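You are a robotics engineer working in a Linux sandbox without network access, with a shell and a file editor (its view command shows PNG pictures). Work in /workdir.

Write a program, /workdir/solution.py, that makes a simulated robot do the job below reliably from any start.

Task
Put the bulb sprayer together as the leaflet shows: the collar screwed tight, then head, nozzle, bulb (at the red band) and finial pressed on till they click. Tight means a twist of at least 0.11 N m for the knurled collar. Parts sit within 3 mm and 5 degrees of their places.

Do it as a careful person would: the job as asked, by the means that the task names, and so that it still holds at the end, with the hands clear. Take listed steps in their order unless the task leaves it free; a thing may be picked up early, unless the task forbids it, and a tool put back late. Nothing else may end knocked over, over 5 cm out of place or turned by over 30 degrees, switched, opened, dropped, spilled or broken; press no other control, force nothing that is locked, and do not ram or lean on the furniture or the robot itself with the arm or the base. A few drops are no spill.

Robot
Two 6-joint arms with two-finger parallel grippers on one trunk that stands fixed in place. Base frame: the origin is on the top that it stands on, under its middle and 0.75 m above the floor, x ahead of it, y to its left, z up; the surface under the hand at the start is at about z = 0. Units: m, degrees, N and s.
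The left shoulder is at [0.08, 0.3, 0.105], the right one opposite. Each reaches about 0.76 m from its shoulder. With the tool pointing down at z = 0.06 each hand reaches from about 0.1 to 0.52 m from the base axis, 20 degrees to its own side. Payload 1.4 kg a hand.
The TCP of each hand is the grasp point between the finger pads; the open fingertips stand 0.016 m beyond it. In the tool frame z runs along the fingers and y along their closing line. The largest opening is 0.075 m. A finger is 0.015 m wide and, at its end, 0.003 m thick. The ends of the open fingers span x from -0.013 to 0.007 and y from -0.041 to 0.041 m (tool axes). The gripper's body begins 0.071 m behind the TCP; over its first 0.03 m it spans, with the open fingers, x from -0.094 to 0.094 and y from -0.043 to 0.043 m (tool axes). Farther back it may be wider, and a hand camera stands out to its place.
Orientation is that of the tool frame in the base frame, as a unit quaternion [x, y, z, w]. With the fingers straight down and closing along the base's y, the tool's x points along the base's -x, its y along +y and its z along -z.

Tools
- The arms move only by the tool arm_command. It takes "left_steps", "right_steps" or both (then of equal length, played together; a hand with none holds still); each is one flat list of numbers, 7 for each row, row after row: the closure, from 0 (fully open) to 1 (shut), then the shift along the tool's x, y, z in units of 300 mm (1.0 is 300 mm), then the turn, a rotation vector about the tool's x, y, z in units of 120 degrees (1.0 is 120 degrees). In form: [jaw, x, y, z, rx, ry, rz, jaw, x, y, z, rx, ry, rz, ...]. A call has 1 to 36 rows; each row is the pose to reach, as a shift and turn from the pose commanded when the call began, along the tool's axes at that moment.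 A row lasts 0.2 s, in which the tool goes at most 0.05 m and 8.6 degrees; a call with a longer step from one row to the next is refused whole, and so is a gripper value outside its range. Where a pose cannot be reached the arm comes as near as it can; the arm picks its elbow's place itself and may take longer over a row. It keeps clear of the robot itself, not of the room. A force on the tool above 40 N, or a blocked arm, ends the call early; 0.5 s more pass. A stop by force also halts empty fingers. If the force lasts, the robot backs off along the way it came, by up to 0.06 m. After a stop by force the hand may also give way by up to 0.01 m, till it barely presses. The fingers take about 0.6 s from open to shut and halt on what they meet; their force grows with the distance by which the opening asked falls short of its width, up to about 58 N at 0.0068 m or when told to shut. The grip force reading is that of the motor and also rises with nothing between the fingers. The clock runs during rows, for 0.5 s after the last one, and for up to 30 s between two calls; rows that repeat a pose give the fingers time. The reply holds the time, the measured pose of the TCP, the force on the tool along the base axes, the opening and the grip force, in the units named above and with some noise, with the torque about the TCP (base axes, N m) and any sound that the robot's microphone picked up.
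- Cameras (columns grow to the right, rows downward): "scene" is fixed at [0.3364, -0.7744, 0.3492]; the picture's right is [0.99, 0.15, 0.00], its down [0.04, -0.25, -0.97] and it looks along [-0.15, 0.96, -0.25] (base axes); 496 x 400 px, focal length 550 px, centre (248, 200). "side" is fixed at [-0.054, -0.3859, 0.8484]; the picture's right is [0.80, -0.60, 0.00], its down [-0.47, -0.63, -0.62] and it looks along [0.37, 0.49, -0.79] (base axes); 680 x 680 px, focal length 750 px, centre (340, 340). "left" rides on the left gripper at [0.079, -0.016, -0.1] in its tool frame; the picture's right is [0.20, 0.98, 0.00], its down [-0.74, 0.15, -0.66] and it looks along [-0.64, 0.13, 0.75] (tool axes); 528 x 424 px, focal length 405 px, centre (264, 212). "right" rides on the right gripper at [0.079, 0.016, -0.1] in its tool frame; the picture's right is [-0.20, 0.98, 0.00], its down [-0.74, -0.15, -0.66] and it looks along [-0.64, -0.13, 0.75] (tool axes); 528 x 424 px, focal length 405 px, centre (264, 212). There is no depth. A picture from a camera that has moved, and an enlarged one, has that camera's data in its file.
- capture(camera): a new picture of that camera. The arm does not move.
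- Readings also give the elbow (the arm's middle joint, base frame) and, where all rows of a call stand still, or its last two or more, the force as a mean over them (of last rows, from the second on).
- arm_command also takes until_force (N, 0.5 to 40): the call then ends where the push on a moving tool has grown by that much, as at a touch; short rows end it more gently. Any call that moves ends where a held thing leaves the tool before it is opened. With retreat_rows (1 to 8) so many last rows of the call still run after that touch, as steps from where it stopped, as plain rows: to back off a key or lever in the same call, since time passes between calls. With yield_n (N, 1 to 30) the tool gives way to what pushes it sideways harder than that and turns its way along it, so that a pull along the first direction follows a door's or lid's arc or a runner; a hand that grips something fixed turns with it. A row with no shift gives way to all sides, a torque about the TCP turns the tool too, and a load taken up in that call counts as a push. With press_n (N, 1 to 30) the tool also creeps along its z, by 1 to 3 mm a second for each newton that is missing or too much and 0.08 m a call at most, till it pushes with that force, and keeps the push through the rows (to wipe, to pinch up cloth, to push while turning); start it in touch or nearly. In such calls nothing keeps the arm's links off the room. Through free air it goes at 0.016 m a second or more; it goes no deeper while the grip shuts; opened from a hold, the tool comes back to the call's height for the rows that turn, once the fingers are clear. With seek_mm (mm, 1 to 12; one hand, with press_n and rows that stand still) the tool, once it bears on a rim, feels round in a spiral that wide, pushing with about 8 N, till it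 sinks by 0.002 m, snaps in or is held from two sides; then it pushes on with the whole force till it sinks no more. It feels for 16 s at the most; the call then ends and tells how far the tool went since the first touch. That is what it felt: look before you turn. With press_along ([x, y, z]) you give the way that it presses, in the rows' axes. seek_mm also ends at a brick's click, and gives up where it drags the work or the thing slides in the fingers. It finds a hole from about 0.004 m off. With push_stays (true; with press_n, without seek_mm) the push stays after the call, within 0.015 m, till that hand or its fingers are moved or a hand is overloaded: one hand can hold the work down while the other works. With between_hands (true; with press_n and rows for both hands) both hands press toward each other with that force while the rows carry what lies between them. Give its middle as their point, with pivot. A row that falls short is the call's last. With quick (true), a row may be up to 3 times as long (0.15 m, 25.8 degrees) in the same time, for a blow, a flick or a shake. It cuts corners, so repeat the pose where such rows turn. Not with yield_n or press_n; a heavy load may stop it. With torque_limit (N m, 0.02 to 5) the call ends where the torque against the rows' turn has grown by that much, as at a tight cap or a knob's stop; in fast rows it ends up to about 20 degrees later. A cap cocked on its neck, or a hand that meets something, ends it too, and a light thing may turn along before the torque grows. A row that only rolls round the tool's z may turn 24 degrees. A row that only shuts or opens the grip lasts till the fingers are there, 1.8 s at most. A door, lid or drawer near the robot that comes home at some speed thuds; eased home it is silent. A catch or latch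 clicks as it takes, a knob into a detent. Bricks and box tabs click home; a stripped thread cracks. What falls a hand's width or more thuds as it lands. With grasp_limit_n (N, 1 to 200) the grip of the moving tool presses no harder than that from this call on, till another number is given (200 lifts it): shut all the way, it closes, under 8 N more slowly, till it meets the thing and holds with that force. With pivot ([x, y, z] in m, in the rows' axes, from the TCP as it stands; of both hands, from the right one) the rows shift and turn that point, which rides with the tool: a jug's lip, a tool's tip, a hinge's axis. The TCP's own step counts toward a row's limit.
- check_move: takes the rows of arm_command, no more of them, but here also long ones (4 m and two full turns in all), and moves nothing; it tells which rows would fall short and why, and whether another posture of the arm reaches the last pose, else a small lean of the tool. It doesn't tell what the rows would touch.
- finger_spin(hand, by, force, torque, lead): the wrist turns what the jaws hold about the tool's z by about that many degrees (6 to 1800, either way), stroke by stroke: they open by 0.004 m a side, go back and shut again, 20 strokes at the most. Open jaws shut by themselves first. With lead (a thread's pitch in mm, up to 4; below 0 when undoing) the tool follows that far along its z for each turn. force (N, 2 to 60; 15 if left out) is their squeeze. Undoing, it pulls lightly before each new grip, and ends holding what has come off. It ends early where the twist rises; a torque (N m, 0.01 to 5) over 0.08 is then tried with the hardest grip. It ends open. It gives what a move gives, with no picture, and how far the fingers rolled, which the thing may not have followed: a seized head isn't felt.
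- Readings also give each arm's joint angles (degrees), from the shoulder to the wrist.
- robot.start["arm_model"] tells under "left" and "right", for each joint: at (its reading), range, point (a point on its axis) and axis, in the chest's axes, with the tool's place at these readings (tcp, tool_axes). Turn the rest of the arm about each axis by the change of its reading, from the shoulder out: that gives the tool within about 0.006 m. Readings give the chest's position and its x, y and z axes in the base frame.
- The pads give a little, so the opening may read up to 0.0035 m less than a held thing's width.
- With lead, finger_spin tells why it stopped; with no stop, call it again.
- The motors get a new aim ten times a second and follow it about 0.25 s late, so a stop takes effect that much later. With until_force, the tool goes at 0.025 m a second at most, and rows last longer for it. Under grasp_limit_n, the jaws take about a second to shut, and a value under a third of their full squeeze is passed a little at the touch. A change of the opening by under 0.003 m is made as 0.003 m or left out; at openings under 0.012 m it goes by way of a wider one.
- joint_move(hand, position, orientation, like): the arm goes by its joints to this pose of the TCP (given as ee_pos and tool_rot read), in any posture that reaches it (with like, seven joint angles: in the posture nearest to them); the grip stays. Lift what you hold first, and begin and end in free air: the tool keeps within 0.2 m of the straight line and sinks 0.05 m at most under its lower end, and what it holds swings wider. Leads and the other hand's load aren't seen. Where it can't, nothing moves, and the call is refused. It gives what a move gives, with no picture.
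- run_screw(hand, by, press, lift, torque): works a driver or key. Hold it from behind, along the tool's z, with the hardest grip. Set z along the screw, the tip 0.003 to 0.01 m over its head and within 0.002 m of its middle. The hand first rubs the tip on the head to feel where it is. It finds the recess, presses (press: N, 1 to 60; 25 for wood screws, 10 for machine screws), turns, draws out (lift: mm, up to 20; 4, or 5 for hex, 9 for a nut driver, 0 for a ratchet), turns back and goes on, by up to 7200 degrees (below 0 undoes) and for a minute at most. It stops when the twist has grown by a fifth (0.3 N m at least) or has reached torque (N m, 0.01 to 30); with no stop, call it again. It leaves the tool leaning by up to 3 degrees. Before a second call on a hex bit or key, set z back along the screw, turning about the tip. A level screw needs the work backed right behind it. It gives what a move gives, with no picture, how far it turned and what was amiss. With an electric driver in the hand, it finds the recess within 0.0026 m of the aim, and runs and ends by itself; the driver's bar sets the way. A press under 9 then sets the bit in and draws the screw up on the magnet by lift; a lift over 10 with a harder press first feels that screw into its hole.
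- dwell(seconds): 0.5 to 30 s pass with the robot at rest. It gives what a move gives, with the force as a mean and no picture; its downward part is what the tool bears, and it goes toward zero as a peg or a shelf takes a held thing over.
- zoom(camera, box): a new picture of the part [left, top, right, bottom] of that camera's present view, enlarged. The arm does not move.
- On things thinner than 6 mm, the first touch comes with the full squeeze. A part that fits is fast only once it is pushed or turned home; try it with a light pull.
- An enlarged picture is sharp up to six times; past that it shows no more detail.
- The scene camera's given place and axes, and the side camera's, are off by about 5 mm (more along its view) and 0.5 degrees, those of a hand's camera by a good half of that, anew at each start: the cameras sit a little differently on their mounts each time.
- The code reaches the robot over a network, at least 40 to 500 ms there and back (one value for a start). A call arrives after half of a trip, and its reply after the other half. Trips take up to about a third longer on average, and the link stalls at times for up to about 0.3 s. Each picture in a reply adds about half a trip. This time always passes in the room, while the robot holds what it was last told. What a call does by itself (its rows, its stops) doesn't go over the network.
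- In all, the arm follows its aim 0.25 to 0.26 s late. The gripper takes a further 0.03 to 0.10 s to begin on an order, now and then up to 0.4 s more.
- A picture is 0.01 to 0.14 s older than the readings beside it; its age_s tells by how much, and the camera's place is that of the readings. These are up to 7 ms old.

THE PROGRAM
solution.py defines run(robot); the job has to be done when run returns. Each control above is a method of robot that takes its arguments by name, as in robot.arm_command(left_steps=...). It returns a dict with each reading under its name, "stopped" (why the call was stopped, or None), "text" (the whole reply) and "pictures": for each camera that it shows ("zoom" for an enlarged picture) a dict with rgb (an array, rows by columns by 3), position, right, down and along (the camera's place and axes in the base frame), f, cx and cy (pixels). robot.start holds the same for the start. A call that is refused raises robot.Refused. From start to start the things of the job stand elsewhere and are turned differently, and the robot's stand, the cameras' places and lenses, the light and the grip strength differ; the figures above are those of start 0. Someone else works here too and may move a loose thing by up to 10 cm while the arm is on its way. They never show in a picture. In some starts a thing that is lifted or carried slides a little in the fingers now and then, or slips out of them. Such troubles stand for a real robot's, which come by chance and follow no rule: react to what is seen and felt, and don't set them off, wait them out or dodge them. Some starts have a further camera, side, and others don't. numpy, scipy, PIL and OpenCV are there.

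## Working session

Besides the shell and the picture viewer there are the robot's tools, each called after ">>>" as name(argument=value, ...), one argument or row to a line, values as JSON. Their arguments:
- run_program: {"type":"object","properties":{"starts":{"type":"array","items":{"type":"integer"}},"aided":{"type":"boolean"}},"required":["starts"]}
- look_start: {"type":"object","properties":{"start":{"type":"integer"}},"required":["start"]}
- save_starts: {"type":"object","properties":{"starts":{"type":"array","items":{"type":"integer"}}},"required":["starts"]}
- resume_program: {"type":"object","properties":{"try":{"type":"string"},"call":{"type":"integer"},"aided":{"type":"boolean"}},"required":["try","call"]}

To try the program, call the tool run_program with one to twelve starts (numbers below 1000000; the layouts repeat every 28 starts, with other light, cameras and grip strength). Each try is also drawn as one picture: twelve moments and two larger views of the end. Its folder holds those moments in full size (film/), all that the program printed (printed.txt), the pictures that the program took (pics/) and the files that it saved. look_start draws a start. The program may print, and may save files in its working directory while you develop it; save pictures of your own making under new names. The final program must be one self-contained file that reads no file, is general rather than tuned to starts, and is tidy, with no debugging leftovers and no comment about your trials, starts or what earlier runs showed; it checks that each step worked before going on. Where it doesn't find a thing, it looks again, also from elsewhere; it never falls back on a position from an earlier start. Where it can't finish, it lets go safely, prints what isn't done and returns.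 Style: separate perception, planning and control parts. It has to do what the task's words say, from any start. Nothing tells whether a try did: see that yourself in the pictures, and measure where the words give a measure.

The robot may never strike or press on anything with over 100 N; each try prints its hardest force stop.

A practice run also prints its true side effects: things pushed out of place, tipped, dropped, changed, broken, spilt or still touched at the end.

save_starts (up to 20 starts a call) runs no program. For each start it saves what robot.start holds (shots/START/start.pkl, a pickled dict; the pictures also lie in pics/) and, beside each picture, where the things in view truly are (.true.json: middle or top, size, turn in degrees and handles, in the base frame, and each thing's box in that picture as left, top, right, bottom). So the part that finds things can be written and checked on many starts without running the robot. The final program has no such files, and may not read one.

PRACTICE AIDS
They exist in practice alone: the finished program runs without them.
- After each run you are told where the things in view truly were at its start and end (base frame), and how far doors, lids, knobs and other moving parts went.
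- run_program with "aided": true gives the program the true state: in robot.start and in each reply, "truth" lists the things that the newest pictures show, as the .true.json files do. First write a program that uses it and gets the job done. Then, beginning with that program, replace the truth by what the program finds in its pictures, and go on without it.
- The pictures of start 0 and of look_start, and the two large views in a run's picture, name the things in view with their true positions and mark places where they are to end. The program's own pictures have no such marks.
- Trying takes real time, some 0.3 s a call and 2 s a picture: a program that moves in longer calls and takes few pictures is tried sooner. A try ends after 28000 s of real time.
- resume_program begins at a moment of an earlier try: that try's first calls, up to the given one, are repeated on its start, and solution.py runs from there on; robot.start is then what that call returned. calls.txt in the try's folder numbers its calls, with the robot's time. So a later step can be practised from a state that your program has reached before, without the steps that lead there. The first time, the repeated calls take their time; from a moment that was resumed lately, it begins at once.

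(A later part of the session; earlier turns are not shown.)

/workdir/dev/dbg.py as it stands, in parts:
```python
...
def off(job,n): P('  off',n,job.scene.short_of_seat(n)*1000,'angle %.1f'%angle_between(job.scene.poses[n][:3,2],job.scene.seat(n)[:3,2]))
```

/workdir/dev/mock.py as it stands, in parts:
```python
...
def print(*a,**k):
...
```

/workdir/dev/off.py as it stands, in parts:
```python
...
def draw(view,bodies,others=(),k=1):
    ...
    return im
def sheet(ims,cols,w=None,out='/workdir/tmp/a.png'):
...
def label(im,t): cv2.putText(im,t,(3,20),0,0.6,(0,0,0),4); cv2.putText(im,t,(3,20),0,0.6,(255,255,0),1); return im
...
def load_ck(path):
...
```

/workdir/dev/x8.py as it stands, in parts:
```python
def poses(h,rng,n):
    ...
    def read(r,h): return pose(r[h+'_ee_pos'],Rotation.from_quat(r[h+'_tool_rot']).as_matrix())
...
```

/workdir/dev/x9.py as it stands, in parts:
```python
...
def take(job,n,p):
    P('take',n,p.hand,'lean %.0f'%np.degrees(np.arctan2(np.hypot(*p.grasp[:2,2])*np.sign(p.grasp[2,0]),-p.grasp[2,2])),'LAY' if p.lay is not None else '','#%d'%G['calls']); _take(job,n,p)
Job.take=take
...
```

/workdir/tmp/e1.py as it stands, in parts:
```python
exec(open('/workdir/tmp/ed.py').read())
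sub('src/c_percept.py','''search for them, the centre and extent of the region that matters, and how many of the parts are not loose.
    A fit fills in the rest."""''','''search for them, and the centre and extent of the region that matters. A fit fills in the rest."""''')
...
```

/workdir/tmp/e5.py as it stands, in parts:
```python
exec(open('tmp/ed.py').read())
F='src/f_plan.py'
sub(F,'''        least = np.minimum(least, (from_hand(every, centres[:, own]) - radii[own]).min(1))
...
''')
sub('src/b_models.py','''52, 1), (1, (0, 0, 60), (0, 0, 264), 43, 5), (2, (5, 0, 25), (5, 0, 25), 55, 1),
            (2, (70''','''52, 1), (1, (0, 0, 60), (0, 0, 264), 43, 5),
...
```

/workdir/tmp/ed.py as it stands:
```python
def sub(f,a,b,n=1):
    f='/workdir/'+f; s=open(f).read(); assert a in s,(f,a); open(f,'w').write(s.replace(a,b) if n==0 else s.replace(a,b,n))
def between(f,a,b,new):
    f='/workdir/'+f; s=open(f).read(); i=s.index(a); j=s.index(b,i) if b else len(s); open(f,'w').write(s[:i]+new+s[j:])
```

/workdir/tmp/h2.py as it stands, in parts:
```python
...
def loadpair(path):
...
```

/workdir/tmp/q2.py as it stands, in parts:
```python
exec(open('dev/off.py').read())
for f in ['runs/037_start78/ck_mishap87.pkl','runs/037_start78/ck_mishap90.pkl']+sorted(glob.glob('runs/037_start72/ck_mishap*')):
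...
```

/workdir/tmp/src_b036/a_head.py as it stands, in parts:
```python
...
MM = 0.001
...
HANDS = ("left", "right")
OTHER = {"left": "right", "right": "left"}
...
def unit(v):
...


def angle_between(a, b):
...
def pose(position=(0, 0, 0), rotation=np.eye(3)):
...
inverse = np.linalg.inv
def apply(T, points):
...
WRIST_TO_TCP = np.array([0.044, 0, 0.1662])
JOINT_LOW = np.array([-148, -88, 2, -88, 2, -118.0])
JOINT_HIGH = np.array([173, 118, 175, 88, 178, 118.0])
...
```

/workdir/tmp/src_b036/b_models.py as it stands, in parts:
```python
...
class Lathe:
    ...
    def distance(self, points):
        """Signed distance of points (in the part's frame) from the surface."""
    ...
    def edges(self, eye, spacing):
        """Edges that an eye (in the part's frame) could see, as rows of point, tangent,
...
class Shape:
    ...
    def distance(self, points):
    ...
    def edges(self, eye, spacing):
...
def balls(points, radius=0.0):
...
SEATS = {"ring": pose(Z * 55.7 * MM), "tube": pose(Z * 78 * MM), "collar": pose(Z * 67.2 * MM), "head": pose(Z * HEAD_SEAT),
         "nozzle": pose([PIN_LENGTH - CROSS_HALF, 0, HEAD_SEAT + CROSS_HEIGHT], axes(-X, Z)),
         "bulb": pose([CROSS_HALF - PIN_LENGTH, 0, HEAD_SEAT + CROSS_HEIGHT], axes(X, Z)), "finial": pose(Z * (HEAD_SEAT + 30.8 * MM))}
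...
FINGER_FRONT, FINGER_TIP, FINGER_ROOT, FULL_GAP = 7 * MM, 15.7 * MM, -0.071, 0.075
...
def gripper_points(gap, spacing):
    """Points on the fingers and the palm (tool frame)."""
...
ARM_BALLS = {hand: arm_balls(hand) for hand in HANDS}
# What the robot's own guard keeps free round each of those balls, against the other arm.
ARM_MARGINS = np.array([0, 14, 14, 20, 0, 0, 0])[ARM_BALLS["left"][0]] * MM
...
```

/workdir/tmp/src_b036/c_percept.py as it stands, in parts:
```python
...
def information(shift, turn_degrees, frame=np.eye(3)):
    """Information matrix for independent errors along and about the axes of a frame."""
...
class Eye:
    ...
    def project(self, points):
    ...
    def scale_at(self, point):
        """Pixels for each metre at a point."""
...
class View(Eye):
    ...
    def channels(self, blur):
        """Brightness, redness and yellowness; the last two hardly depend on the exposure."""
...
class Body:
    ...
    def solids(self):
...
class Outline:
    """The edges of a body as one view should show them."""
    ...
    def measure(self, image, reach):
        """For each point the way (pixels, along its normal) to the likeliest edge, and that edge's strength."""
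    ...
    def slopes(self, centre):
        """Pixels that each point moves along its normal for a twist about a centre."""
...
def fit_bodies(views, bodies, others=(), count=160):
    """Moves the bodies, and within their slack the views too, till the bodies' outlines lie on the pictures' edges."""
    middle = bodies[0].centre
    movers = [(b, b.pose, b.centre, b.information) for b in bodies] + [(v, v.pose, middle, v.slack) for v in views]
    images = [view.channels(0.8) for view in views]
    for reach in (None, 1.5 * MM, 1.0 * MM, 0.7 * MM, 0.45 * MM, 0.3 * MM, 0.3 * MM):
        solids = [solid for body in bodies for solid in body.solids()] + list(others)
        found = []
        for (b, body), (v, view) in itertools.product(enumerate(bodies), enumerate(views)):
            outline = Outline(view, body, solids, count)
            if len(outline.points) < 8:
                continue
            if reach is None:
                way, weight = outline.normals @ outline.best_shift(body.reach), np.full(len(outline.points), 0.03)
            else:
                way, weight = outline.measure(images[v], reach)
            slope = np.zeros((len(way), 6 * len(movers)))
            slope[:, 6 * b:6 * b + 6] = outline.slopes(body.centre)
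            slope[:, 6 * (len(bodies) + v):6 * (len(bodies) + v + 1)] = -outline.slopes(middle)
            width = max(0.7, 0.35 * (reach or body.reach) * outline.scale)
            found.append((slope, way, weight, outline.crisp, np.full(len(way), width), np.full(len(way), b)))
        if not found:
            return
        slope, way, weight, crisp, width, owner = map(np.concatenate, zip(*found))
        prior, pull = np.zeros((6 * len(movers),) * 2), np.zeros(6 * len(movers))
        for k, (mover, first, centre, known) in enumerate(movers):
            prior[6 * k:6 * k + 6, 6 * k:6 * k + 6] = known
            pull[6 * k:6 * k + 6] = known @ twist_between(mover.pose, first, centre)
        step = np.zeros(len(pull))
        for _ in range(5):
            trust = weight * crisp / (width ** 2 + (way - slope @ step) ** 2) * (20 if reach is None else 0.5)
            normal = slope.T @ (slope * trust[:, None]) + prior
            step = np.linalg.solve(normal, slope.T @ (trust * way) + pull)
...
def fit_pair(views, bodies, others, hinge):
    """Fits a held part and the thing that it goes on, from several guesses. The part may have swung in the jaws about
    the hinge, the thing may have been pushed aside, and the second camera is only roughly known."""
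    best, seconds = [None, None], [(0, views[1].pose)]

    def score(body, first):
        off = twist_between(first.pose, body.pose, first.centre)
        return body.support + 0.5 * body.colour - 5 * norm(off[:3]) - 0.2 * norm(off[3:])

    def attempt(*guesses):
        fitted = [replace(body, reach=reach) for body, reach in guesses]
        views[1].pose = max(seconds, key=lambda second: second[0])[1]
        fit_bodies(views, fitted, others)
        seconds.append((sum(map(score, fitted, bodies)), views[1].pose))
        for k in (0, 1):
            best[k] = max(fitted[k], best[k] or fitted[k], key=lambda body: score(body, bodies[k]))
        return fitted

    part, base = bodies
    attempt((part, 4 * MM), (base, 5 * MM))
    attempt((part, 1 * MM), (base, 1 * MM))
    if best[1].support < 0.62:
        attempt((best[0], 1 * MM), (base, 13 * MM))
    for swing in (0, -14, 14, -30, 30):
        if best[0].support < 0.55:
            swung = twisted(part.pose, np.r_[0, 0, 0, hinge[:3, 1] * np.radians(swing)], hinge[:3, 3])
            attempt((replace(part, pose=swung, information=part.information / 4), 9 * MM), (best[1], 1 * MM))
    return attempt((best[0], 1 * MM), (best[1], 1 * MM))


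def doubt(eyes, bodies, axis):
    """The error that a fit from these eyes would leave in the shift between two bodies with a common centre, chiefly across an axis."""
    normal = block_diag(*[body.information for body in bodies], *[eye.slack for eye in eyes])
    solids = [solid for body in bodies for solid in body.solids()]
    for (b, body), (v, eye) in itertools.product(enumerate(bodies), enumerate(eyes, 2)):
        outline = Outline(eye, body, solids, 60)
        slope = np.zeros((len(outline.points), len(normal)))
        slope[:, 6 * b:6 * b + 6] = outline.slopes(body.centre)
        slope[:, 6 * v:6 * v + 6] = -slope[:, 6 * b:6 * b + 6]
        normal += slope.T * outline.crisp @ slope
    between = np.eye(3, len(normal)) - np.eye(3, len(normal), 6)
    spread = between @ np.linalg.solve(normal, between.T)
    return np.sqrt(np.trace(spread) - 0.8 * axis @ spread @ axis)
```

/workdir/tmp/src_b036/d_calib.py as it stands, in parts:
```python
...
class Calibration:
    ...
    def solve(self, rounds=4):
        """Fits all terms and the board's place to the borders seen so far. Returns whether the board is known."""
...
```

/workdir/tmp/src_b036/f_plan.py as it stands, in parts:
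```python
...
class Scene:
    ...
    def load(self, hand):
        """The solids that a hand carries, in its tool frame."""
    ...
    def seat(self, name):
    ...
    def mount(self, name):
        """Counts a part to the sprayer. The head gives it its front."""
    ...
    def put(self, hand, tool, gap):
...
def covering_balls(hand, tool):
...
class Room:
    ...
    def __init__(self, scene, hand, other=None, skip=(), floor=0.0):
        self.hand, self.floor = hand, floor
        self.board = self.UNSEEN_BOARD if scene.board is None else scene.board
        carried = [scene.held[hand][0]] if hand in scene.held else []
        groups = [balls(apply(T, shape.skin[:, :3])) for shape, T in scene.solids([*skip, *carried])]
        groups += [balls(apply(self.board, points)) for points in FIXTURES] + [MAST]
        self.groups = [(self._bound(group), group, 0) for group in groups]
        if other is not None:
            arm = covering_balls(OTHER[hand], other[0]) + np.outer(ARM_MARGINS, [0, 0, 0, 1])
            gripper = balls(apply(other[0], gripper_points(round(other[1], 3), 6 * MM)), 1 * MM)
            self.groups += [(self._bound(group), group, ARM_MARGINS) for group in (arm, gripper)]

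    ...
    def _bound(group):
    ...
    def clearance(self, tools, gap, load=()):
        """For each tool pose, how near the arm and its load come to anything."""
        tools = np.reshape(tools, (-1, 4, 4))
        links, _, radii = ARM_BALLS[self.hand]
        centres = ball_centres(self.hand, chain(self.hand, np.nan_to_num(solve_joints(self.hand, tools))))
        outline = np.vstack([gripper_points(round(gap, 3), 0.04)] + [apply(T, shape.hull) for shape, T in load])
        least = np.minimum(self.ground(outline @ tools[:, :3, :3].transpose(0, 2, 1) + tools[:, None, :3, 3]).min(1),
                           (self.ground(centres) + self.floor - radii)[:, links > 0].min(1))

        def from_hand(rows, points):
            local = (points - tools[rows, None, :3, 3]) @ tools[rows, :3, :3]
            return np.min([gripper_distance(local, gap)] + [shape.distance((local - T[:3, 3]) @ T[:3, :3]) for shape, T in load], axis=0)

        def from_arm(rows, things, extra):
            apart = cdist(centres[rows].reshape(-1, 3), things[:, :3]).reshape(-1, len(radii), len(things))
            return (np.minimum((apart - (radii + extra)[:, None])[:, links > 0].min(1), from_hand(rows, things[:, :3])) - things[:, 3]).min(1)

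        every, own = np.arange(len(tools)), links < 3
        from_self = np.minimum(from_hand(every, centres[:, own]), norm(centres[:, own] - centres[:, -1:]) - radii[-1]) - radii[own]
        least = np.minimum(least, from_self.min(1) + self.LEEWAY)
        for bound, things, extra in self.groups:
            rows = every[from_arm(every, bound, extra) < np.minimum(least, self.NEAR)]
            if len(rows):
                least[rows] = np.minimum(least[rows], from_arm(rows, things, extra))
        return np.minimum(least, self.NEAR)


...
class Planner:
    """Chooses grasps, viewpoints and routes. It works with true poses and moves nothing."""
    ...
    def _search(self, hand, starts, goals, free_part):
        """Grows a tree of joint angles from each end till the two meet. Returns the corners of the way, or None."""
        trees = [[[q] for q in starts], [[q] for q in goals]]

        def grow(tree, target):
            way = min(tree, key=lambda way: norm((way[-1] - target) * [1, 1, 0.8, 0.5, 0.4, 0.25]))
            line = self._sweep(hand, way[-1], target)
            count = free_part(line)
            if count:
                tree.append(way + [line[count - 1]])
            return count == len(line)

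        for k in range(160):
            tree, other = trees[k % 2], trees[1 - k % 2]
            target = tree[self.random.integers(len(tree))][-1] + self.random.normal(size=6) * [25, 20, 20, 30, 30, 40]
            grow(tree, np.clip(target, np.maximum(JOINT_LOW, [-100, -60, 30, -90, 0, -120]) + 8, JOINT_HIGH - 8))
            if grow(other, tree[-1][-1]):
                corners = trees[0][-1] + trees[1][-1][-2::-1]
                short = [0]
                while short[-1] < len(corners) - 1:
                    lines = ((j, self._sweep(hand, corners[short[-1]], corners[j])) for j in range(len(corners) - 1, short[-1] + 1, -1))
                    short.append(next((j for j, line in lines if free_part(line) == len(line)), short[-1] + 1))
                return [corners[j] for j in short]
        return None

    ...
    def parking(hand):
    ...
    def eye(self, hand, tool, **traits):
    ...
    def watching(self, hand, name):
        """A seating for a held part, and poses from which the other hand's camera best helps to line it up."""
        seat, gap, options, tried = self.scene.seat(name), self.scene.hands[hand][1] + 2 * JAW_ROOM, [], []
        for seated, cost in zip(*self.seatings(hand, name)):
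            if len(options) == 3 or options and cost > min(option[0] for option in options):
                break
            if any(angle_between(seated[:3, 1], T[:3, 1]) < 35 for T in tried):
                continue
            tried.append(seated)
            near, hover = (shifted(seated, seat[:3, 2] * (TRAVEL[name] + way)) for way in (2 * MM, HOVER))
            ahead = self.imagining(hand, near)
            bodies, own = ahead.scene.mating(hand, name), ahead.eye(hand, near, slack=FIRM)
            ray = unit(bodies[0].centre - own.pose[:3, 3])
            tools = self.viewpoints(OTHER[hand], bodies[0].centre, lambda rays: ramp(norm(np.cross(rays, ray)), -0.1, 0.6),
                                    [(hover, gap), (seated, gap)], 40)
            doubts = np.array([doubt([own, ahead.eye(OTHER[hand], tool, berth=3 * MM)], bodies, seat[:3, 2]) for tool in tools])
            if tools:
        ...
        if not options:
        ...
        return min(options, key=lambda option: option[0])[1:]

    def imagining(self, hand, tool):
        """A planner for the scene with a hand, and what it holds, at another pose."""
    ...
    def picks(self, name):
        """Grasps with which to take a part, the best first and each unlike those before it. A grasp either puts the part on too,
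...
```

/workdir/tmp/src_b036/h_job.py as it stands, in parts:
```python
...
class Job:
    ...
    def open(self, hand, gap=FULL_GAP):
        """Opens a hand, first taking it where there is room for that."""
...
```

View /workdir/tmp/a.png

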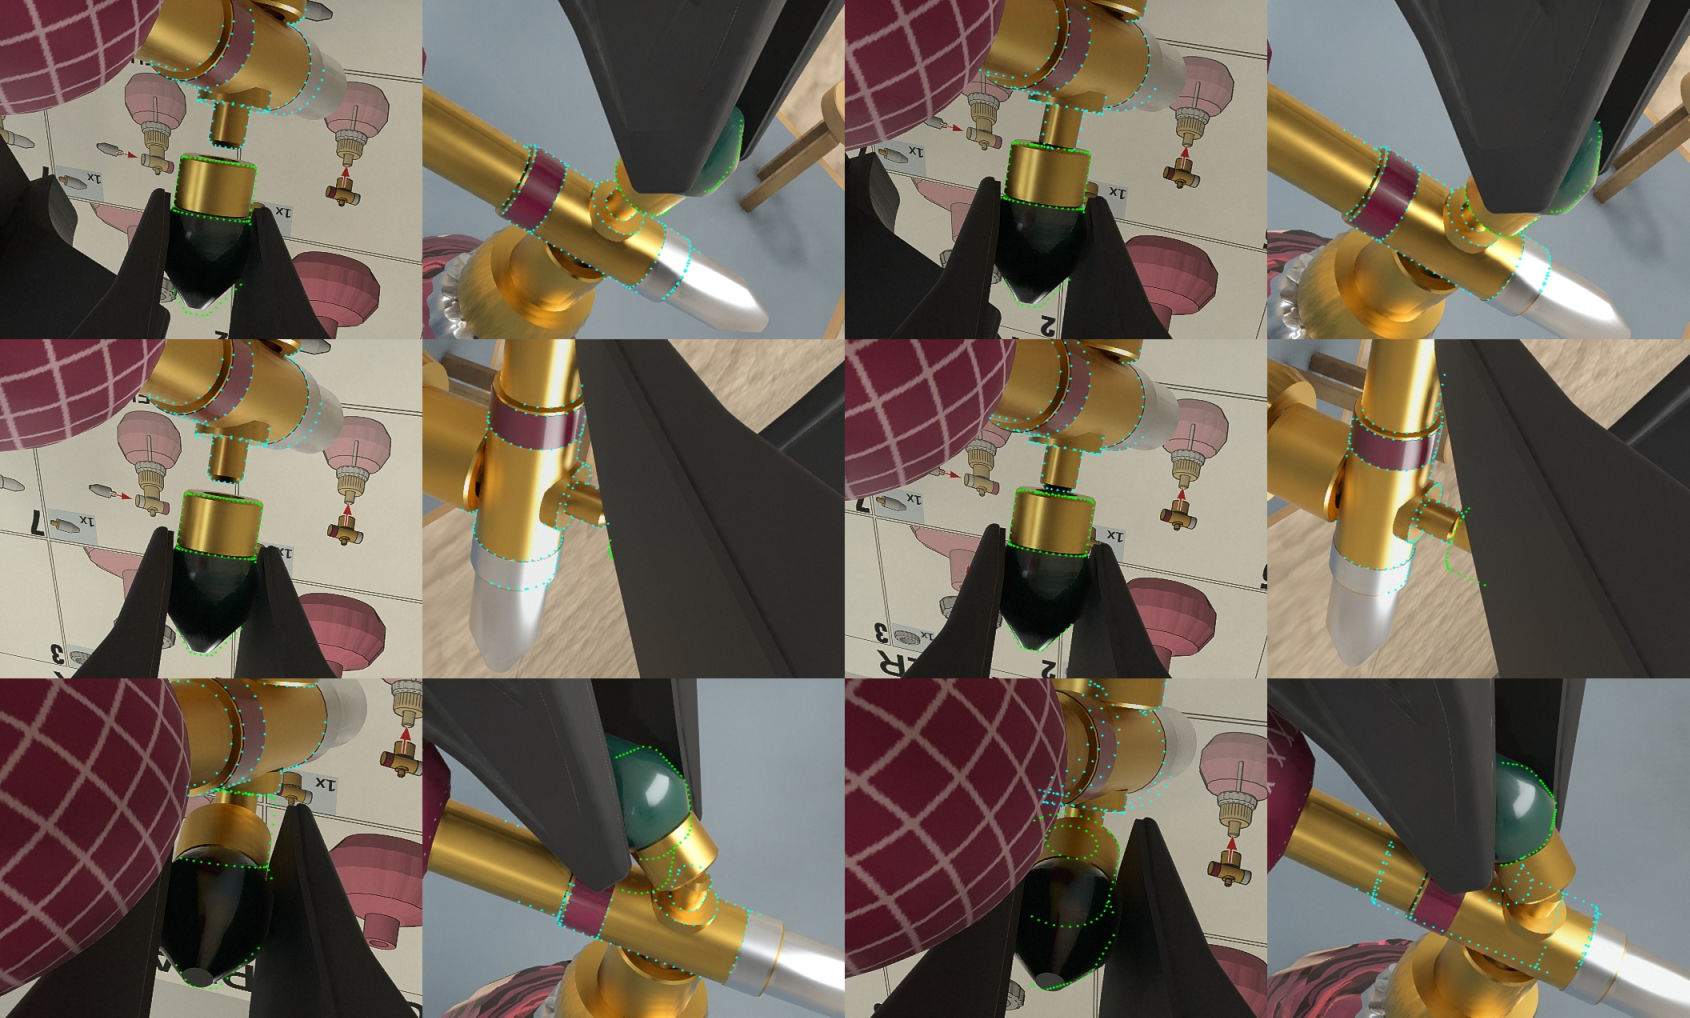

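```bash
cd /workdir; cat > tmp/e2.py <<'EOF'
exec(open('/workdir/tmp/ed.py').read())
sub('src/a_head.py','JOINT_LOW = np.array([-148, -88, 2, -88, 2, -118.0])','# The shoulder could go further back, but the upper arm would then sweep what is behind the robot.\nJOINT_LOW = np.array([-148, -48, 2, -88, 2, -118.0])')
sub('src/f_plan.py','[-100, -60, 30, -90, 0, -120]','[-100, -90, 30, -90, 0, -120]')
sub('src/b_models.py',"# What the robot's own guard keeps free round each of those balls, against the other arm.","# What has to stay free round each of those balls, as the links' corners stand out of them.")
sub('src/f_plan.py',"self.groups = [(self._bound(group), group, 0) for group in groups]\n        if other is not None:\n            arm = covering_balls(OTHER[hand], other[0]) + np.outer(ARM_MARGINS, [0, 0, 0, 1])\n            gripper = balls(apply(other[0], gripper_points(round(other[1], 3), 6 * MM)), 1 * MM)\n            self.groups += [(self._bound(group), group, ARM_MARGINS) for group in (arm, gripper)]",
"if other is not None:\n            groups += [covering_balls(OTHER[hand], other[0]) + np.outer(ARM_MARGINS, [0, 0, 0, 1]),\n                       balls(apply(other[0], gripper_points(round(other[1], 3), 6 * MM)), 1 * MM)]\n        self.groups = [(self._bound(group), group) for group in groups]")
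sub('src/f_plan.py',"def from_arm(rows, things, extra):","def from_arm(rows, things):")
sub('src/f_plan.py',"(radii + extra)[:, None]","(radii + ARM_MARGINS)[:, None]")
sub('src/f_plan.py',"for bound, things, extra in self.groups:\n            rows = every[from_arm(every, bound, extra)","for bound, things in self.groups:\n            rows = every[from_arm(every, bound)")
sub('src/f_plan.py',"from_arm(rows, things, extra))","from_arm(rows, things))")
sub('src/f_plan.py',"            ahead = self.imagining(hand, near)\n","            ahead = self.imagining(hand, near)\n            ahead.scene.put(OTHER[hand], self.parking(OTHER[hand]), FULL_GAP)\n")
EOF
python3 tmp/e2.py; cat > tmp/q3.py <<'EOF'
exec(open('dev/off.py').read())
_d=doubt; D=[]
def doubt(*a):
    t=time.time(); v=_d(*a); D.append((v,time.time()-t)); return v
_v=Planner.viewpoints
for r in sys.argv[1:]:
  for count in (40,160):
    sc,pl=load_ck(f'runs/{r}/ck_fitbulb.pkl')
    for h in HANDS: sc.hands[h]=(pl.parking(h),0.075)
    p=next(pl.picks('finial')) if count==40 else p
    if p.lay is not None:
        sc.poses['finial']=p.lay; p=next(pl.picks('finial'))
    sc.held[p.hand]=('finial',inverse(p.grasp)); sc.put(p.hand,sc.poses['finial']@p.grasp,p.width)
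    Planner.viewpoints=lambda s,a,b,c,d,e: _v(s,a,b,c,d,count)
    D.clear(); t=time.time(); seated,L=pl.watching(p.hand,'finial')
    el=[np.degrees(np.arcsin(unit((T@pl.calibration.mount[OTHER[p.hand]])[:3,3]-sc.seat('finial')[:3,3])[2])) for T in L]
    print(r,p.hand,'lean %.0f'%np.degrees(np.arctan2(np.hypot(*p.grasp[:2,2])*np.sign(p.grasp[2,0]),-p.grasp[2,2])),count,len(D),np.sort([d[0] for d in D])[[0,1,5,10,20]]*1000,np.round(el[:5]),'%.1fs'%(time.time()-t),flush=True)
EOF
(timeout 170 python3 tmp/q3.py 037_start78 037_start82 037_start58 & timeout 170 python3 tmp/q3.py 037_start73 037_start79 037_start62; wait); for r in runs/031_* runs/037_*; do sed -n '/checkpoint tightencollar/,/checkpoint fithead/p' $r/log.txt | grep -E "^take|lined|entered|snap|push [0-9]" | sed -E 's/^ +push ([0-9.]+).*/p\1/; s/.*heard: snap.*/SNAP/; s/ off head//; s/ +/ /g' | tr '\n' ';' | cut -c1-500; echo; done
```

```text
037_start73 left lean -75 40 120 [0.2917 0.2928 0.3122 0.3206 0.3429] [15. 42. 34. 47. 49.] 4.1s
037_start78 left lean -65 40 120 [0.2917 0.3001 0.3096 0.3184 0.3303] [20. 55. 48. 37. 38.] 4.3s
037_start73 left lean -75 160 323 [0.2917 0.2928 0.3122 0.3206 0.3409] [15. 42. 34. 47. 49.] 10.6s
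037_start78 left lean -65 160 380 [0.2917 0.3001 0.3096 0.3184 0.3299] [20. 55. 48. 37. 38.] 12.5s
037_start82 left lean -80 40 80 [0.2775 0.2814 0.3045 0.3101 0.3287] [42. 15. 47. 34. 16.] 3.1s
037_start79 right lean 65 40 40 [0.3133 0.3204 0.328  0.3341 0.3533] [42. 13. 40. 38. 36.] 1.4s
037_start79 right lean 65 160 134 [0.3133 0.3204 0.325  0.3306 0.339 ] [42. 13. 40. 15. 33.] 4.3s
037_start82 left lean -80 160 273 [0.2775 0.2814 0.3045 0.309  0.3217] [42. 15. 47. 34. 16.] 9.5s
037_start62 right lean 65 40 40 [0.3023 0.307  0.3167 0.3272 0.3364] [42. 40. 54. 40. 36.] 1.5s
037_start58 right lean 75 40 40 [0.2971 0.3015 0.3085 0.3137 0.3241] [42. 40. 40. 38. 42.] 1.4s
037_start62 right lean 65 160 160 [0.3023 0.307  0.3135 0.3247 0.333 ] [42. 40. 54. 40. 15.] 5.3s
037_start58 right lean 75 160 156 [0.2971 0.3015 0.3081 0.311  0.3173] [42. 40. 40. 33. 38.] 5.0s
take head right lean -80 #256; lined [ 0.3 0.6 17.4] angle 0.1; entered [0.2 0. 1.4] angle 0.2;p3.6;p5.6;p6.0;p8.4;p11.5;p10.5;p11.9;p13.2;SNAP;p18.2;

take head right lean 100 LAY #227;take head left lean -65 #238; lined [ 0.1 -0.4 18.5] angle 0.1; entered [-0.2 -0.4 2.1] angle 1.5;p3.7;p2.1;p4.2;p5.5;p9.5;p10.4;p12.7;SNAP;p15.1;


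take head right lean 110 LAY #164;take head left lean -65 #175; lined [-0.5 0.2 17. ] angle 0.5; entered [-0.4 -0.9 1.6] angle 0.9;p3.4;p6.4;p6.2;p7.3;p4.9;p13.8;p12.1;p11.0;SNAP;p15.7;

take head right lean 100 LAY #412;take head left lean -65 #424; lined [-0.4 0.2 16.2] angle 0.2; entered [ 0.4 -0.8 1.4] angle 0.9;p3.1;p3.6;p5.6;p6.3;p8.9;p9.8;p10.9;p13.2;SNAP;p16.0;


take head right lean 75 #181; lined [-0.4 -0.2 16.8] angle 0.2; entered [ 0.1 -0.2 1.4] angle 0.8;p1.7;p3.7;p4.9;p8.6;p12.5;p13.7;SNAP;p14.9;

take head left lean -70 #208; lined [ 0.1 0.2 17.4] angle 0.3; entered [ 0.4 -0.7 1.5] angle 1.4;p1.3;p4.4;p6.5;p11.2;p11.2;p11.7;SNAP;p14.0;

take head right lean 100 LAY #163;take head left lean 70 #179; lined [-0.2 -0.4 17.6] angle 0.3; entered [-0.2 -0.3 4.4] angle 0.9;p3.4;p5.9;p8.2;p11.1;p12.0;SNAP;p14.6;

take head right lean 75 #186; lined [-0.3 0.3 16.8] angle 0.1; entered [0.7 0.1 1.4] angle 0.3;p3.0;p3.8;p9.5;p9.3;p14.2;SNAP;p15.7;

take head left lean 90 LAY #186;take head left lean 75 #200; lined [-0.3 0.3 16.8] angle 0.2; entered [-0.1 -0.5 3. ] angle 0.2;p3.5;p4.4;p7.3;p11.2;p13.6;SNAP;p16.0;

take head right lean 100 LAY #249;take head right lean 75 #264; lined [ 0.4 -0.1 17.5] angle 0.1; entered [-0.1 -0.5 1.2] angle 1.0;p2.1;p4.3;p7.2;p8.8;p11.2;p13.9;SNAP;p16.8;

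take head right lean 75 #210; lined [ 0.2 -0.3 18.3] angle 0.2; entered [ 0.1 -0.4 2. ] angle 1.0;p1.2;p4.8;p7.3;p9.3;p11.6;SNAP;p12.7;

take head right lean 115 LAY #212;take head left lean 70 #227; lined [ 0.1 -0.3 17.5] angle 0.4; entered [ 0.2 -0.1 1.4] angle 0.3;p2.1;p3.9;p7.4;p10.1;p11.1;SNAP;p14.5;

take head right lean 75 #187; lined [ 0. -0.4 17.3] angle 0.9; entered [ 0.4 -0.4 1.5] angle 0.8;p2.0;p5.4;p7.2;p10.7;p11.7;p12.9;SNAP;p14.9;

take head left lean 75 LAY #189;take head left lean 75 #205; lined [-0.4 0. 17.6] angle 0.5; entered [ 0.1 -0.2 1.6] angle 0.8;p1.4;p5.9;p6.9;p7.9;p9.6;p13.1;SNAP;p15.3;
```

```bash
cd /workdir; cat > tmp/e3.py <<'EOF'
exec(open('/workdir/tmp/ed.py').read())
sub('src/c_percept.py','''chiefly across an axis."""''','''chiefly across an axis.
    An outline's size is not trusted to tell its distance."""''')
sub('src/c_percept.py','''        slope[:, 6 * b:6 * b + 6] = outline.slopes(body.centre)
        slope[:, 6 * v:6 * v + 6] = -slope''','''        ray = np.r_[unit(body.centre - eye.pose[:3, 3]), 0, 0, 0]
        slope[:, 6 * b:6 * b + 6] = outline.slopes(body.centre) @ (np.eye(6) - np.outer(ray, ray))
        slope[:, 6 * v:6 * v + 6] = -slope''')
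EOF
python3 tmp/e3.py; cat > tmp/q3.py <<'EOF'
exec(open('dev/off.py').read())
_d=doubt; D=[]
def doubt(*a):
    t=time.time(); v=_d(*a); D.append((v,a)); return v
ims=[]
def render(eyes,bodies):
    e=eyes[1]; im=np.zeros((424,528,3),np.uint8); S=[s for b in bodies for s in b.solids()]; c=e.project(bodies[0].centre); k=9/e.scale_at(bodies[0].centre)*1000
    for T,gap in e.grippers:
        for u in (e.project(apply(T,gripper_points(round(gap,3),0.0015)))-c)*k+[264,212]:
            if abs(u).max()<2000: cv2.circle(im,(int(u[0]),int(u[1])),2,(90,90,90),-1)
    for b,col in zip(bodies,[(0,255,0),(0,255,255)]):
        for u in (Outline(e,b,S,60).pixels-c)*k+[264,212]: cv2.circle(im,(int(u[0]),int(u[1])),4,col,-1)
    return im
for r in sys.argv[1:]:
    sc,pl=load_ck(f'runs/{r}/ck_fitbulb.pkl')
    for h in HANDS: sc.hands[h]=(pl.parking(h),0.075)
    p=next(pl.picks('finial'))
    if p.lay is not None:
        sc.poses['finial']=p.lay; p=next(pl.picks('finial'))
    sc.held[p.hand]=('finial',inverse(p.grasp)); sc.put(p.hand,sc.poses['finial']@p.grasp,p.width)
    D.clear(); t=time.time(); seated,L=pl.watching(p.hand,'finial')
    el=[np.degrees(np.arcsin(unit((T@pl.calibration.mount[OTHER[p.hand]])[:3,3]-sc.seat('finial')[:3,3])[2])) for T in L]
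    print(r,p.hand,'lean %.0f'%np.degrees(np.arctan2(np.hypot(*p.grasp[:2,2])*np.sign(p.grasp[2,0]),-p.grasp[2,2])),len(D),np.sort([d[0] for d in D])[[0,1,5,10,20]]*1000,np.round(el[:5]),'%.1fs'%(time.time()-t),flush=True)
    D.sort(key=lambda d:d[0]); ims+=[label(render(*D[k][1][:2]),'%.2f'%(D[k][0]*1000)) for k in (0,1,2,10)]
sheet(ims,4,360)
EOF
timeout 170 python3 tmp/q3.py 037_start78 037_start82 037_start58
```

```text
037_start78 left lean -65 120 [0.2891 0.2985 0.306  0.3174 0.3309] [47. 15. 16. 17. 28.] 4.7s
037_start82 left lean -80 80 [0.2593 0.2721 0.2862 0.2932 0.31  ] [42. 47. 15. 34. 22.] 2.9s
037_start58 right lean 75 40 [0.3044 0.3049 0.317  0.3204 0.3325] [42. 13. 13. 40. 40.] 1.4s
```

View /workdir/tmp/a.png

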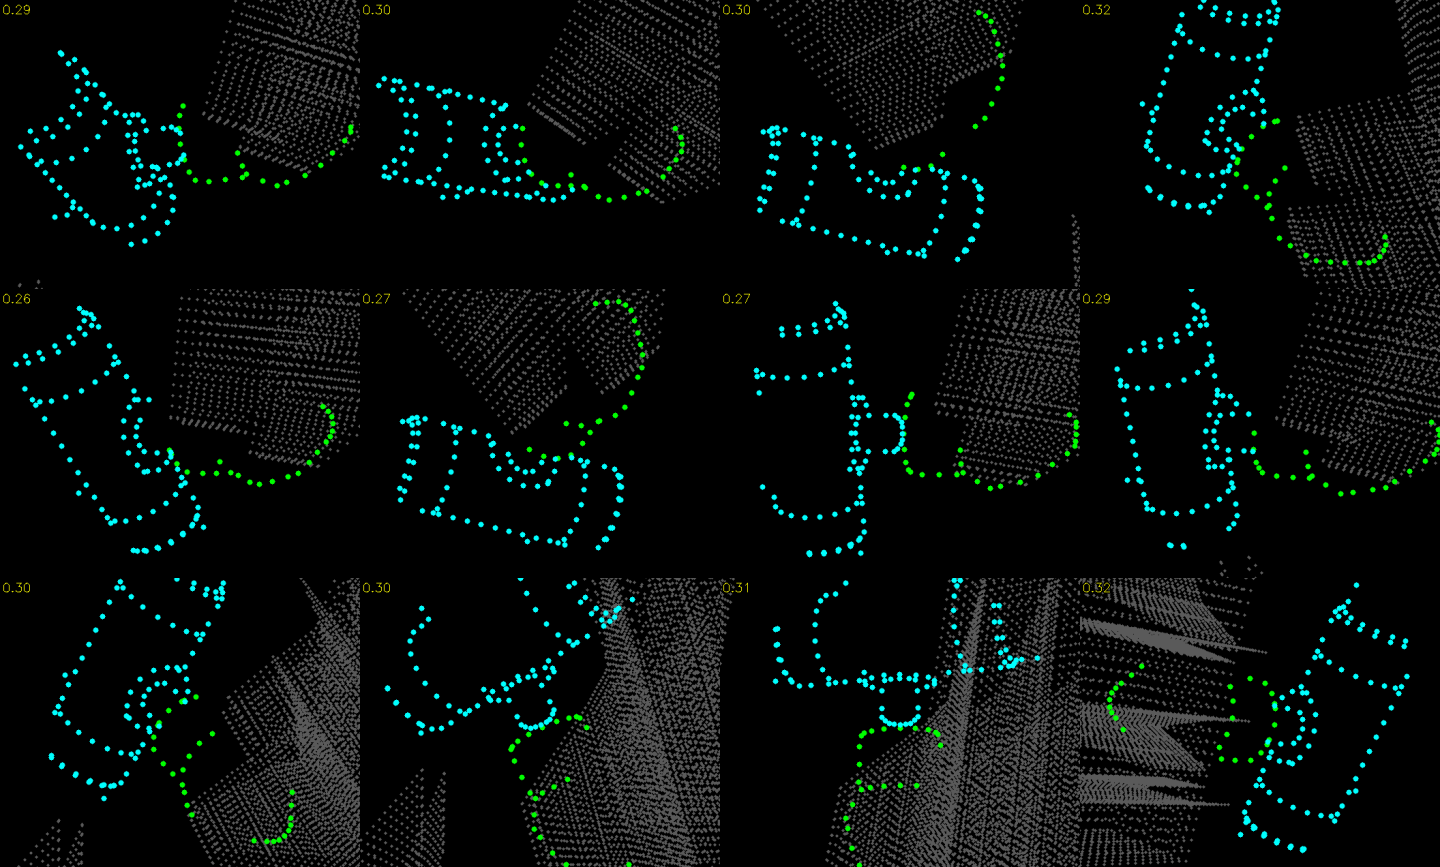

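```bash
cd /workdir; cat > tmp/q4.py <<'EOF'
exec(open('/workdir/tmp/h2.py').read().split("if __name__")[0])
def scales(v,b,S):
    o=Outline(v,b,S,160)
    if len(o.points)<12: return None
    way,w=o.measure(v.channels(0.8),0.4*MM); A=o.slopes(b.centre); ray=unit(b.centre-v.pose[:3,3])
    P=information(4*MM,1.0); st=np.zeros(6)
    for _ in range(8):
        t=w*o.crisp/(max(0.7,0.1*MM*o.scale)**2+(way-A@st)**2)*0.5; st=np.linalg.solve(A.T@(A*t[:,None])+P,A.T@(t*way))
    return st[:3]@ray*1000
for run in sys.argv[1:]:
    fs=[f for f in sorted(glob.glob(f'/workdir/runs/{run}/pair*.pkl')) if pickle.load(open(f,'rb'))['bodies'][0]['members'][0][0]=='finial'][:4]
    for f in fs[1:]:
        V,B,O,H,n=loadpair(f); p,b=fit_pair(V,B,O,H); S=p.solids()+b.solids()
        print(run[-2:],f[-7:-4],'depth wish part %.1f base %.1f'%(scales(V[0],p,S),scales(V[0],b,S)),'pts2',len(Outline(V[1],p,S,160).points),'off',apply(inverse(b.pose@SEATS['finial']),p.pose[:3,3])*1000,flush=True)
EOF
(timeout 170 python3 tmp/q4.py 037_start78 037_start82 037_start58 031_start28 > tmp/o1 & timeout 170 python3 tmp/q4.py 037_start73 037_start79 037_start62 037_start72 031_start39 > tmp/o2; wait); cat tmp/o1 tmp/o2; grep -n -i -A3 '"finial"\|"head"' src/b_models.py | head -60
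```

```text
78 406 depth wish part 2.7 base -0.3 pts2 43 off [0.3304 0.3432 9.3843]
78 410 depth wish part 2.4 base -0.5 pts2 43 off [ 0.3259 -0.0695  9.9809]
78 417 depth wish part 2.7 base -0.4 pts2 41 off [0.2548 0.6085 9.2567]
82 400 depth wish part 1.9 base 0.3 pts2 27 off [-0.6585  0.8623  9.8726]
82 405 depth wish part 1.5 base -0.2 pts2 28 off [ 0.0202 -1.011   9.8686]
82 414 depth wish part 0.9 base 0.1 pts2 22 off [-1.6481  1.6921  8.7844]
58 358 depth wish part -0.5 base -0.6 pts2 81 off [-0.6785  0.5228  9.4188]
58 362 depth wish part 0.0 base -0.5 pts2 77 off [ 0.0189 -0.0171 10.1167]
58 365 depth wish part -0.1 base 0.1 pts2 76 off [-0.3797 -0.1955  1.5744]
28 399 depth wish part 0.7 base -0.5 pts2 67 off [1.0953 0.3854 9.8704]
28 402 depth wish part 0.7 base -0.5 pts2 67 off [-0.1928  0.1879  9.1223]
28 405 depth wish part 0.4 base -0.5 pts2 66 off [-0.5141  0.5502  6.2511]
73 427 depth wish part 3.0 base -0.4 pts2 50 off [-0.1859  1.5075 10.256 ]
73 436 depth wish part 3.0 base -0.3 pts2 51 off [0.8134 0.6678 9.5372]
73 440 depth wish part 3.2 base -0.3 pts2 51 off [0.2231 0.3383 9.1588]
79 362 depth wish part -0.3 base -1.1 pts2 83 off [ 0.0901 -0.0339  8.7312]
79 365 depth wish part -0.7 base -0.0 pts2 84 off [-0.0035  0.0988  1.1172]
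62 381 depth wish part 0.2 base 1.2 pts2 78 off [-0.868   0.4296 10.4703]
62 384 depth wish part 0.1 base 0.5 pts2 78 off [-0.2455 -0.414   9.4428]
62 387 depth wish part -0.4 base 0.8 pts2 77 off [-0.2145 -0.7764  5.8211]
72 469 depth wish part -0.1 base -0.2 pts2 69 off [-0.8038  0.7009 10.9927]
72 472 depth wish part 0.2 base -0.7 pts2 69 off [-0.1973  0.2672 10.0545]
72 475 depth wish part 0.2 base -1.1 pts2 65 off [0.034  0.2958 1.1194]
39 353 depth wish part 0.0 base 0.0 pts2 0 off [-0.3894 -0.3124  9.0953]
39 356 depth wish part 0.2 base 0.4 pts2 14 off [-3.1399  2.7885  8.374 ]
39 362 depth wish part -0.2 base -0.0 pts2 0 off [2.0959 1.1492 7.5034]
133:    "head": Shape(Lathe([(5.4, 0, BRASS), (8.3, 0, BRASS), (9, 0.7, BRASS), (9, 15.2, BRASS), (8.3, 15.9, BRASS), (0, 15.9, NONE),
134-                         (0, 13, NONE), (5.4, 13, BRASS)]),
135-                  Lathe([(0, -19, DARK), (3.2, -19, BRASS), (6.9, -19, BRASS), (7.5, -18.4, SILVER), (7.5, -11.8, BRASS), (7.5, 11.8, RED),
136-                         (7.5, 18.4, BRASS), (6.9, 19, BRASS), (3.2, 19, DARK), (0, 19, NONE)], pose(Z * CROSS_HEIGHT, axes(X, Z))),
--
141:    "finial": Shape(Lathe([(3.4, 0, BRASS), (6, 0, BRASS), (6.5, 0.5, BRASS), (6.5, 9, GREEN), (8.5, 13.2, GREEN), (7.2, 19.4, GREEN), (2.1, 26, GREEN),
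142-                           (0, 26, NONE), (0, 8, NONE), (3.4, 8, BRASS)])),
143-}
144-
--
146:REST_TILTS = {"flacon": (0,), "ring": (0, 90), "tube": (83.5, 104), "collar": (0, 180, 90), "head": (101, 0), "nozzle": (90,),
147:              "bulb": (72, 90), "finial": (99, 81, 0, 180)}
148-
149-
150-def resting(name, place, tilt, yaw, spin=0):
--
187:SEATS = {"ring": pose(Z * 55.7 * MM), "tube": pose(Z * 78 * MM), "collar": pose(Z * 67.2 * MM), "head": pose(Z * HEAD_SEAT),
188-         "nozzle": pose([PIN_LENGTH - CROSS_HALF, 0, HEAD_SEAT + CROSS_HEIGHT], axes(-X, Z)),
189:         "bulb": pose([CROSS_HALF - PIN_LENGTH, 0, HEAD_SEAT + CROSS_HEIGHT], axes(X, Z)), "finial": pose(Z * (HEAD_SEAT + 30.8 * MM))}
190:TRAVEL = {"ring": 22.3 * MM, "tube": 60 * MM, "collar": 30.8 * MM, "head": 14.8 * MM, "nozzle": PIN_LENGTH, "bulb": PIN_LENGTH, "finial": 6.7 * MM}
191-
192-# One finger's outline as its camera sees it (mm, tool axes; y counts from the pad outward).
193-FINGER_OUTLINE = np.array([[7, 23.7, -51], [7, 7.6, -11.8], [7, 2.7, 15], [7, 1.5, 15.5], [7, 0.1, 15.6], [-4.5, 0.2, 15.5],
```

```bash
cd /workdir; cat > tmp/e4.py <<'EOF'
exec(open('/workdir/tmp/ed.py').read())
f='src/c_percept.py'
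sub(f,'''till the bodies' outlines lie on the pictures' edges."""
''','''till the bodies' outlines lie on the pictures' edges.
    Each outline may also look a little too large or small, as blur and shadows make it."""
''')
sub(f,"    images = [view.channels(0.8) for view in views]\n","    images, size = [view.channels(0.8) for view in views], 6 * len(movers) + len(bodies) * len(views)\n")
sub(f,"slope = np.zeros((len(way), 6 * len(movers)))","slope = np.zeros((len(way), size))")
sub(f,"= -outline.slopes(middle)\n","= -outline.slopes(middle)\n            slope[:, 6 * len(movers) + b * len(views) + v] = slope[:, 6 * b:6 * b + 3] @ (body.centre - view.pose[:3, 3])\n")
sub(f,"prior, pull = np.zeros((6 * len(movers),) * 2), np.zeros(6 * len(movers))","prior, pull = np.eye(size) / 0.012 ** 2, np.zeros(size)")
sub(f,"for swing in (0, -14, 14, -30, 30):","for swing in (0, -14, 14, -30, 30, -46, 46, -62, 62):")
EOF
cp src/c_percept.py tmp/c_old.py; python3 tmp/e4.py; cat > tmp/q5.py <<'EOF'
exec(open('/workdir/tmp/h2.py').read().split("if __name__")[0])
ims=[]
for a in sys.argv[2:]:
    run,ks=a.split(':')
    for k in ks.split(','):
        V,B,O,H,n=loadpair(f'/workdir/runs/{run}/pair{k}.pkl'); p,b=fit_pair(V,B,O,H); S=b.pose@SEATS[n]
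        print(run[-2:],k,n,'off',np.round(apply(inverse(S),p.pose[:3,3])*1000,1),'slant %.1f'%angle_between(S[:3,2],p.pose[:3,2]),'s%.2f c%.2f'%(p.support,p.colour),'s%.2f'%b.support,flush=True)
        ims.append(np.hstack([draw(v,[p,b],O) for v in V]))
ims=[cv2.resize(i,None,fx=0.5,fy=0.5,interpolation=cv2.INTER_AREA) for i in ims]; sheet(ims,3,out=sys.argv[1])
EOF
(timeout 170 python3 tmp/q5.py tmp/a.png 037_start78:417,420,437,440,457,463 037_start82:421,424,441,447,458,488 > tmp/o1 & timeout 170 python3 tmp/q5.py tmp/b.png 037_start73:440 037_start79:362,365 037_start62:384,387 037_start72:472,475 037_start58:362,365 031_start28:402,405 031_start39:353 > tmp/o2; wait); cat tmp/o1 tmp/o2
```

```text
78 417 finial off [0.4 0.7 9.3] slant 0.5 s0.62 c0.48 s0.73
78 420 finial off [0.1 1.2 6.6] slant 2.7 s0.73 c0.46 s0.71
78 437 finial off [-0.2 -0.1  9.4] slant 0.3 s0.71 c0.46 s0.78
78 440 finial off [-0.2  0.4  7.6] slant 2.2 s0.71 c0.42 s0.70
78 457 finial off [ 8.5 -2.7 -2.7] slant 8.5 s0.48 c0.39 s0.80
78 463 finial off [15.8 -6.1 -0.8] slant 9.6 s0.58 c0.46 s0.61
82 421 finial off [ 0.3 -0.5  9.3] slant 0.1 s0.70 c0.54 s0.78
82 424 finial off [ 0.4 -0.4  7.3] slant 3.0 s0.69 c0.51 s0.71
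82 441 finial off [ 2.8 -6.3  6.1] slant 7.5 s0.56 c0.47 s0.73
82 447 finial off [0.7 0.2 8.8] slant 0.5 s0.42 c0.35 s0.76
82 458 finial off [-2.5  0.8  3.2] slant 3.9 s0.41 c0.39 s0.74
82 488 finial off [ 0.3 -0.4  5.2] slant 1.8 s0.43 c0.45 s0.73
73 440 finial off [0.  0.4 9.2] slant 0.4 s0.77 c0.55 s0.76
79 362 finial off [ 0.  -0.3  8.8] slant 0.8 s0.84 c0.66 s0.74
79 365 finial off [-0.  -0.   1.1] slant 1.3 s0.75 c0.64 s0.77
62 384 finial off [-0.1 -0.6  9.5] slant 2.0 s0.75 c0.63 s0.71
62 387 finial off [ 0.2 -1.3  6.1] slant 5.7 s0.63 c0.64 s0.73
72 472 finial off [-0.2  0.3 10. ] slant 0.1 s0.75 c0.68 s0.76
72 475 finial off [-0.   0.3  1.1] slant 1.6 s0.80 c0.71 s0.77
58 362 finial off [ 0.  -0.2 10.1] slant 0.9 s0.86 c0.76 s0.77
58 365 finial off [-0.4 -0.3  1.6] slant 1.5 s0.84 c0.77 s0.80
28 402 finial off [-0.2  0.3  9.1] slant 0.7 s0.76 c0.59 s0.73
28 405 finial off [-0.5  0.6  6.2] slant 2.7 s0.82 c0.61 s0.68
39 353 finial off [-0.4 -0.3  9.1] slant 0.5 s0.74 c0.55 s0.76
```

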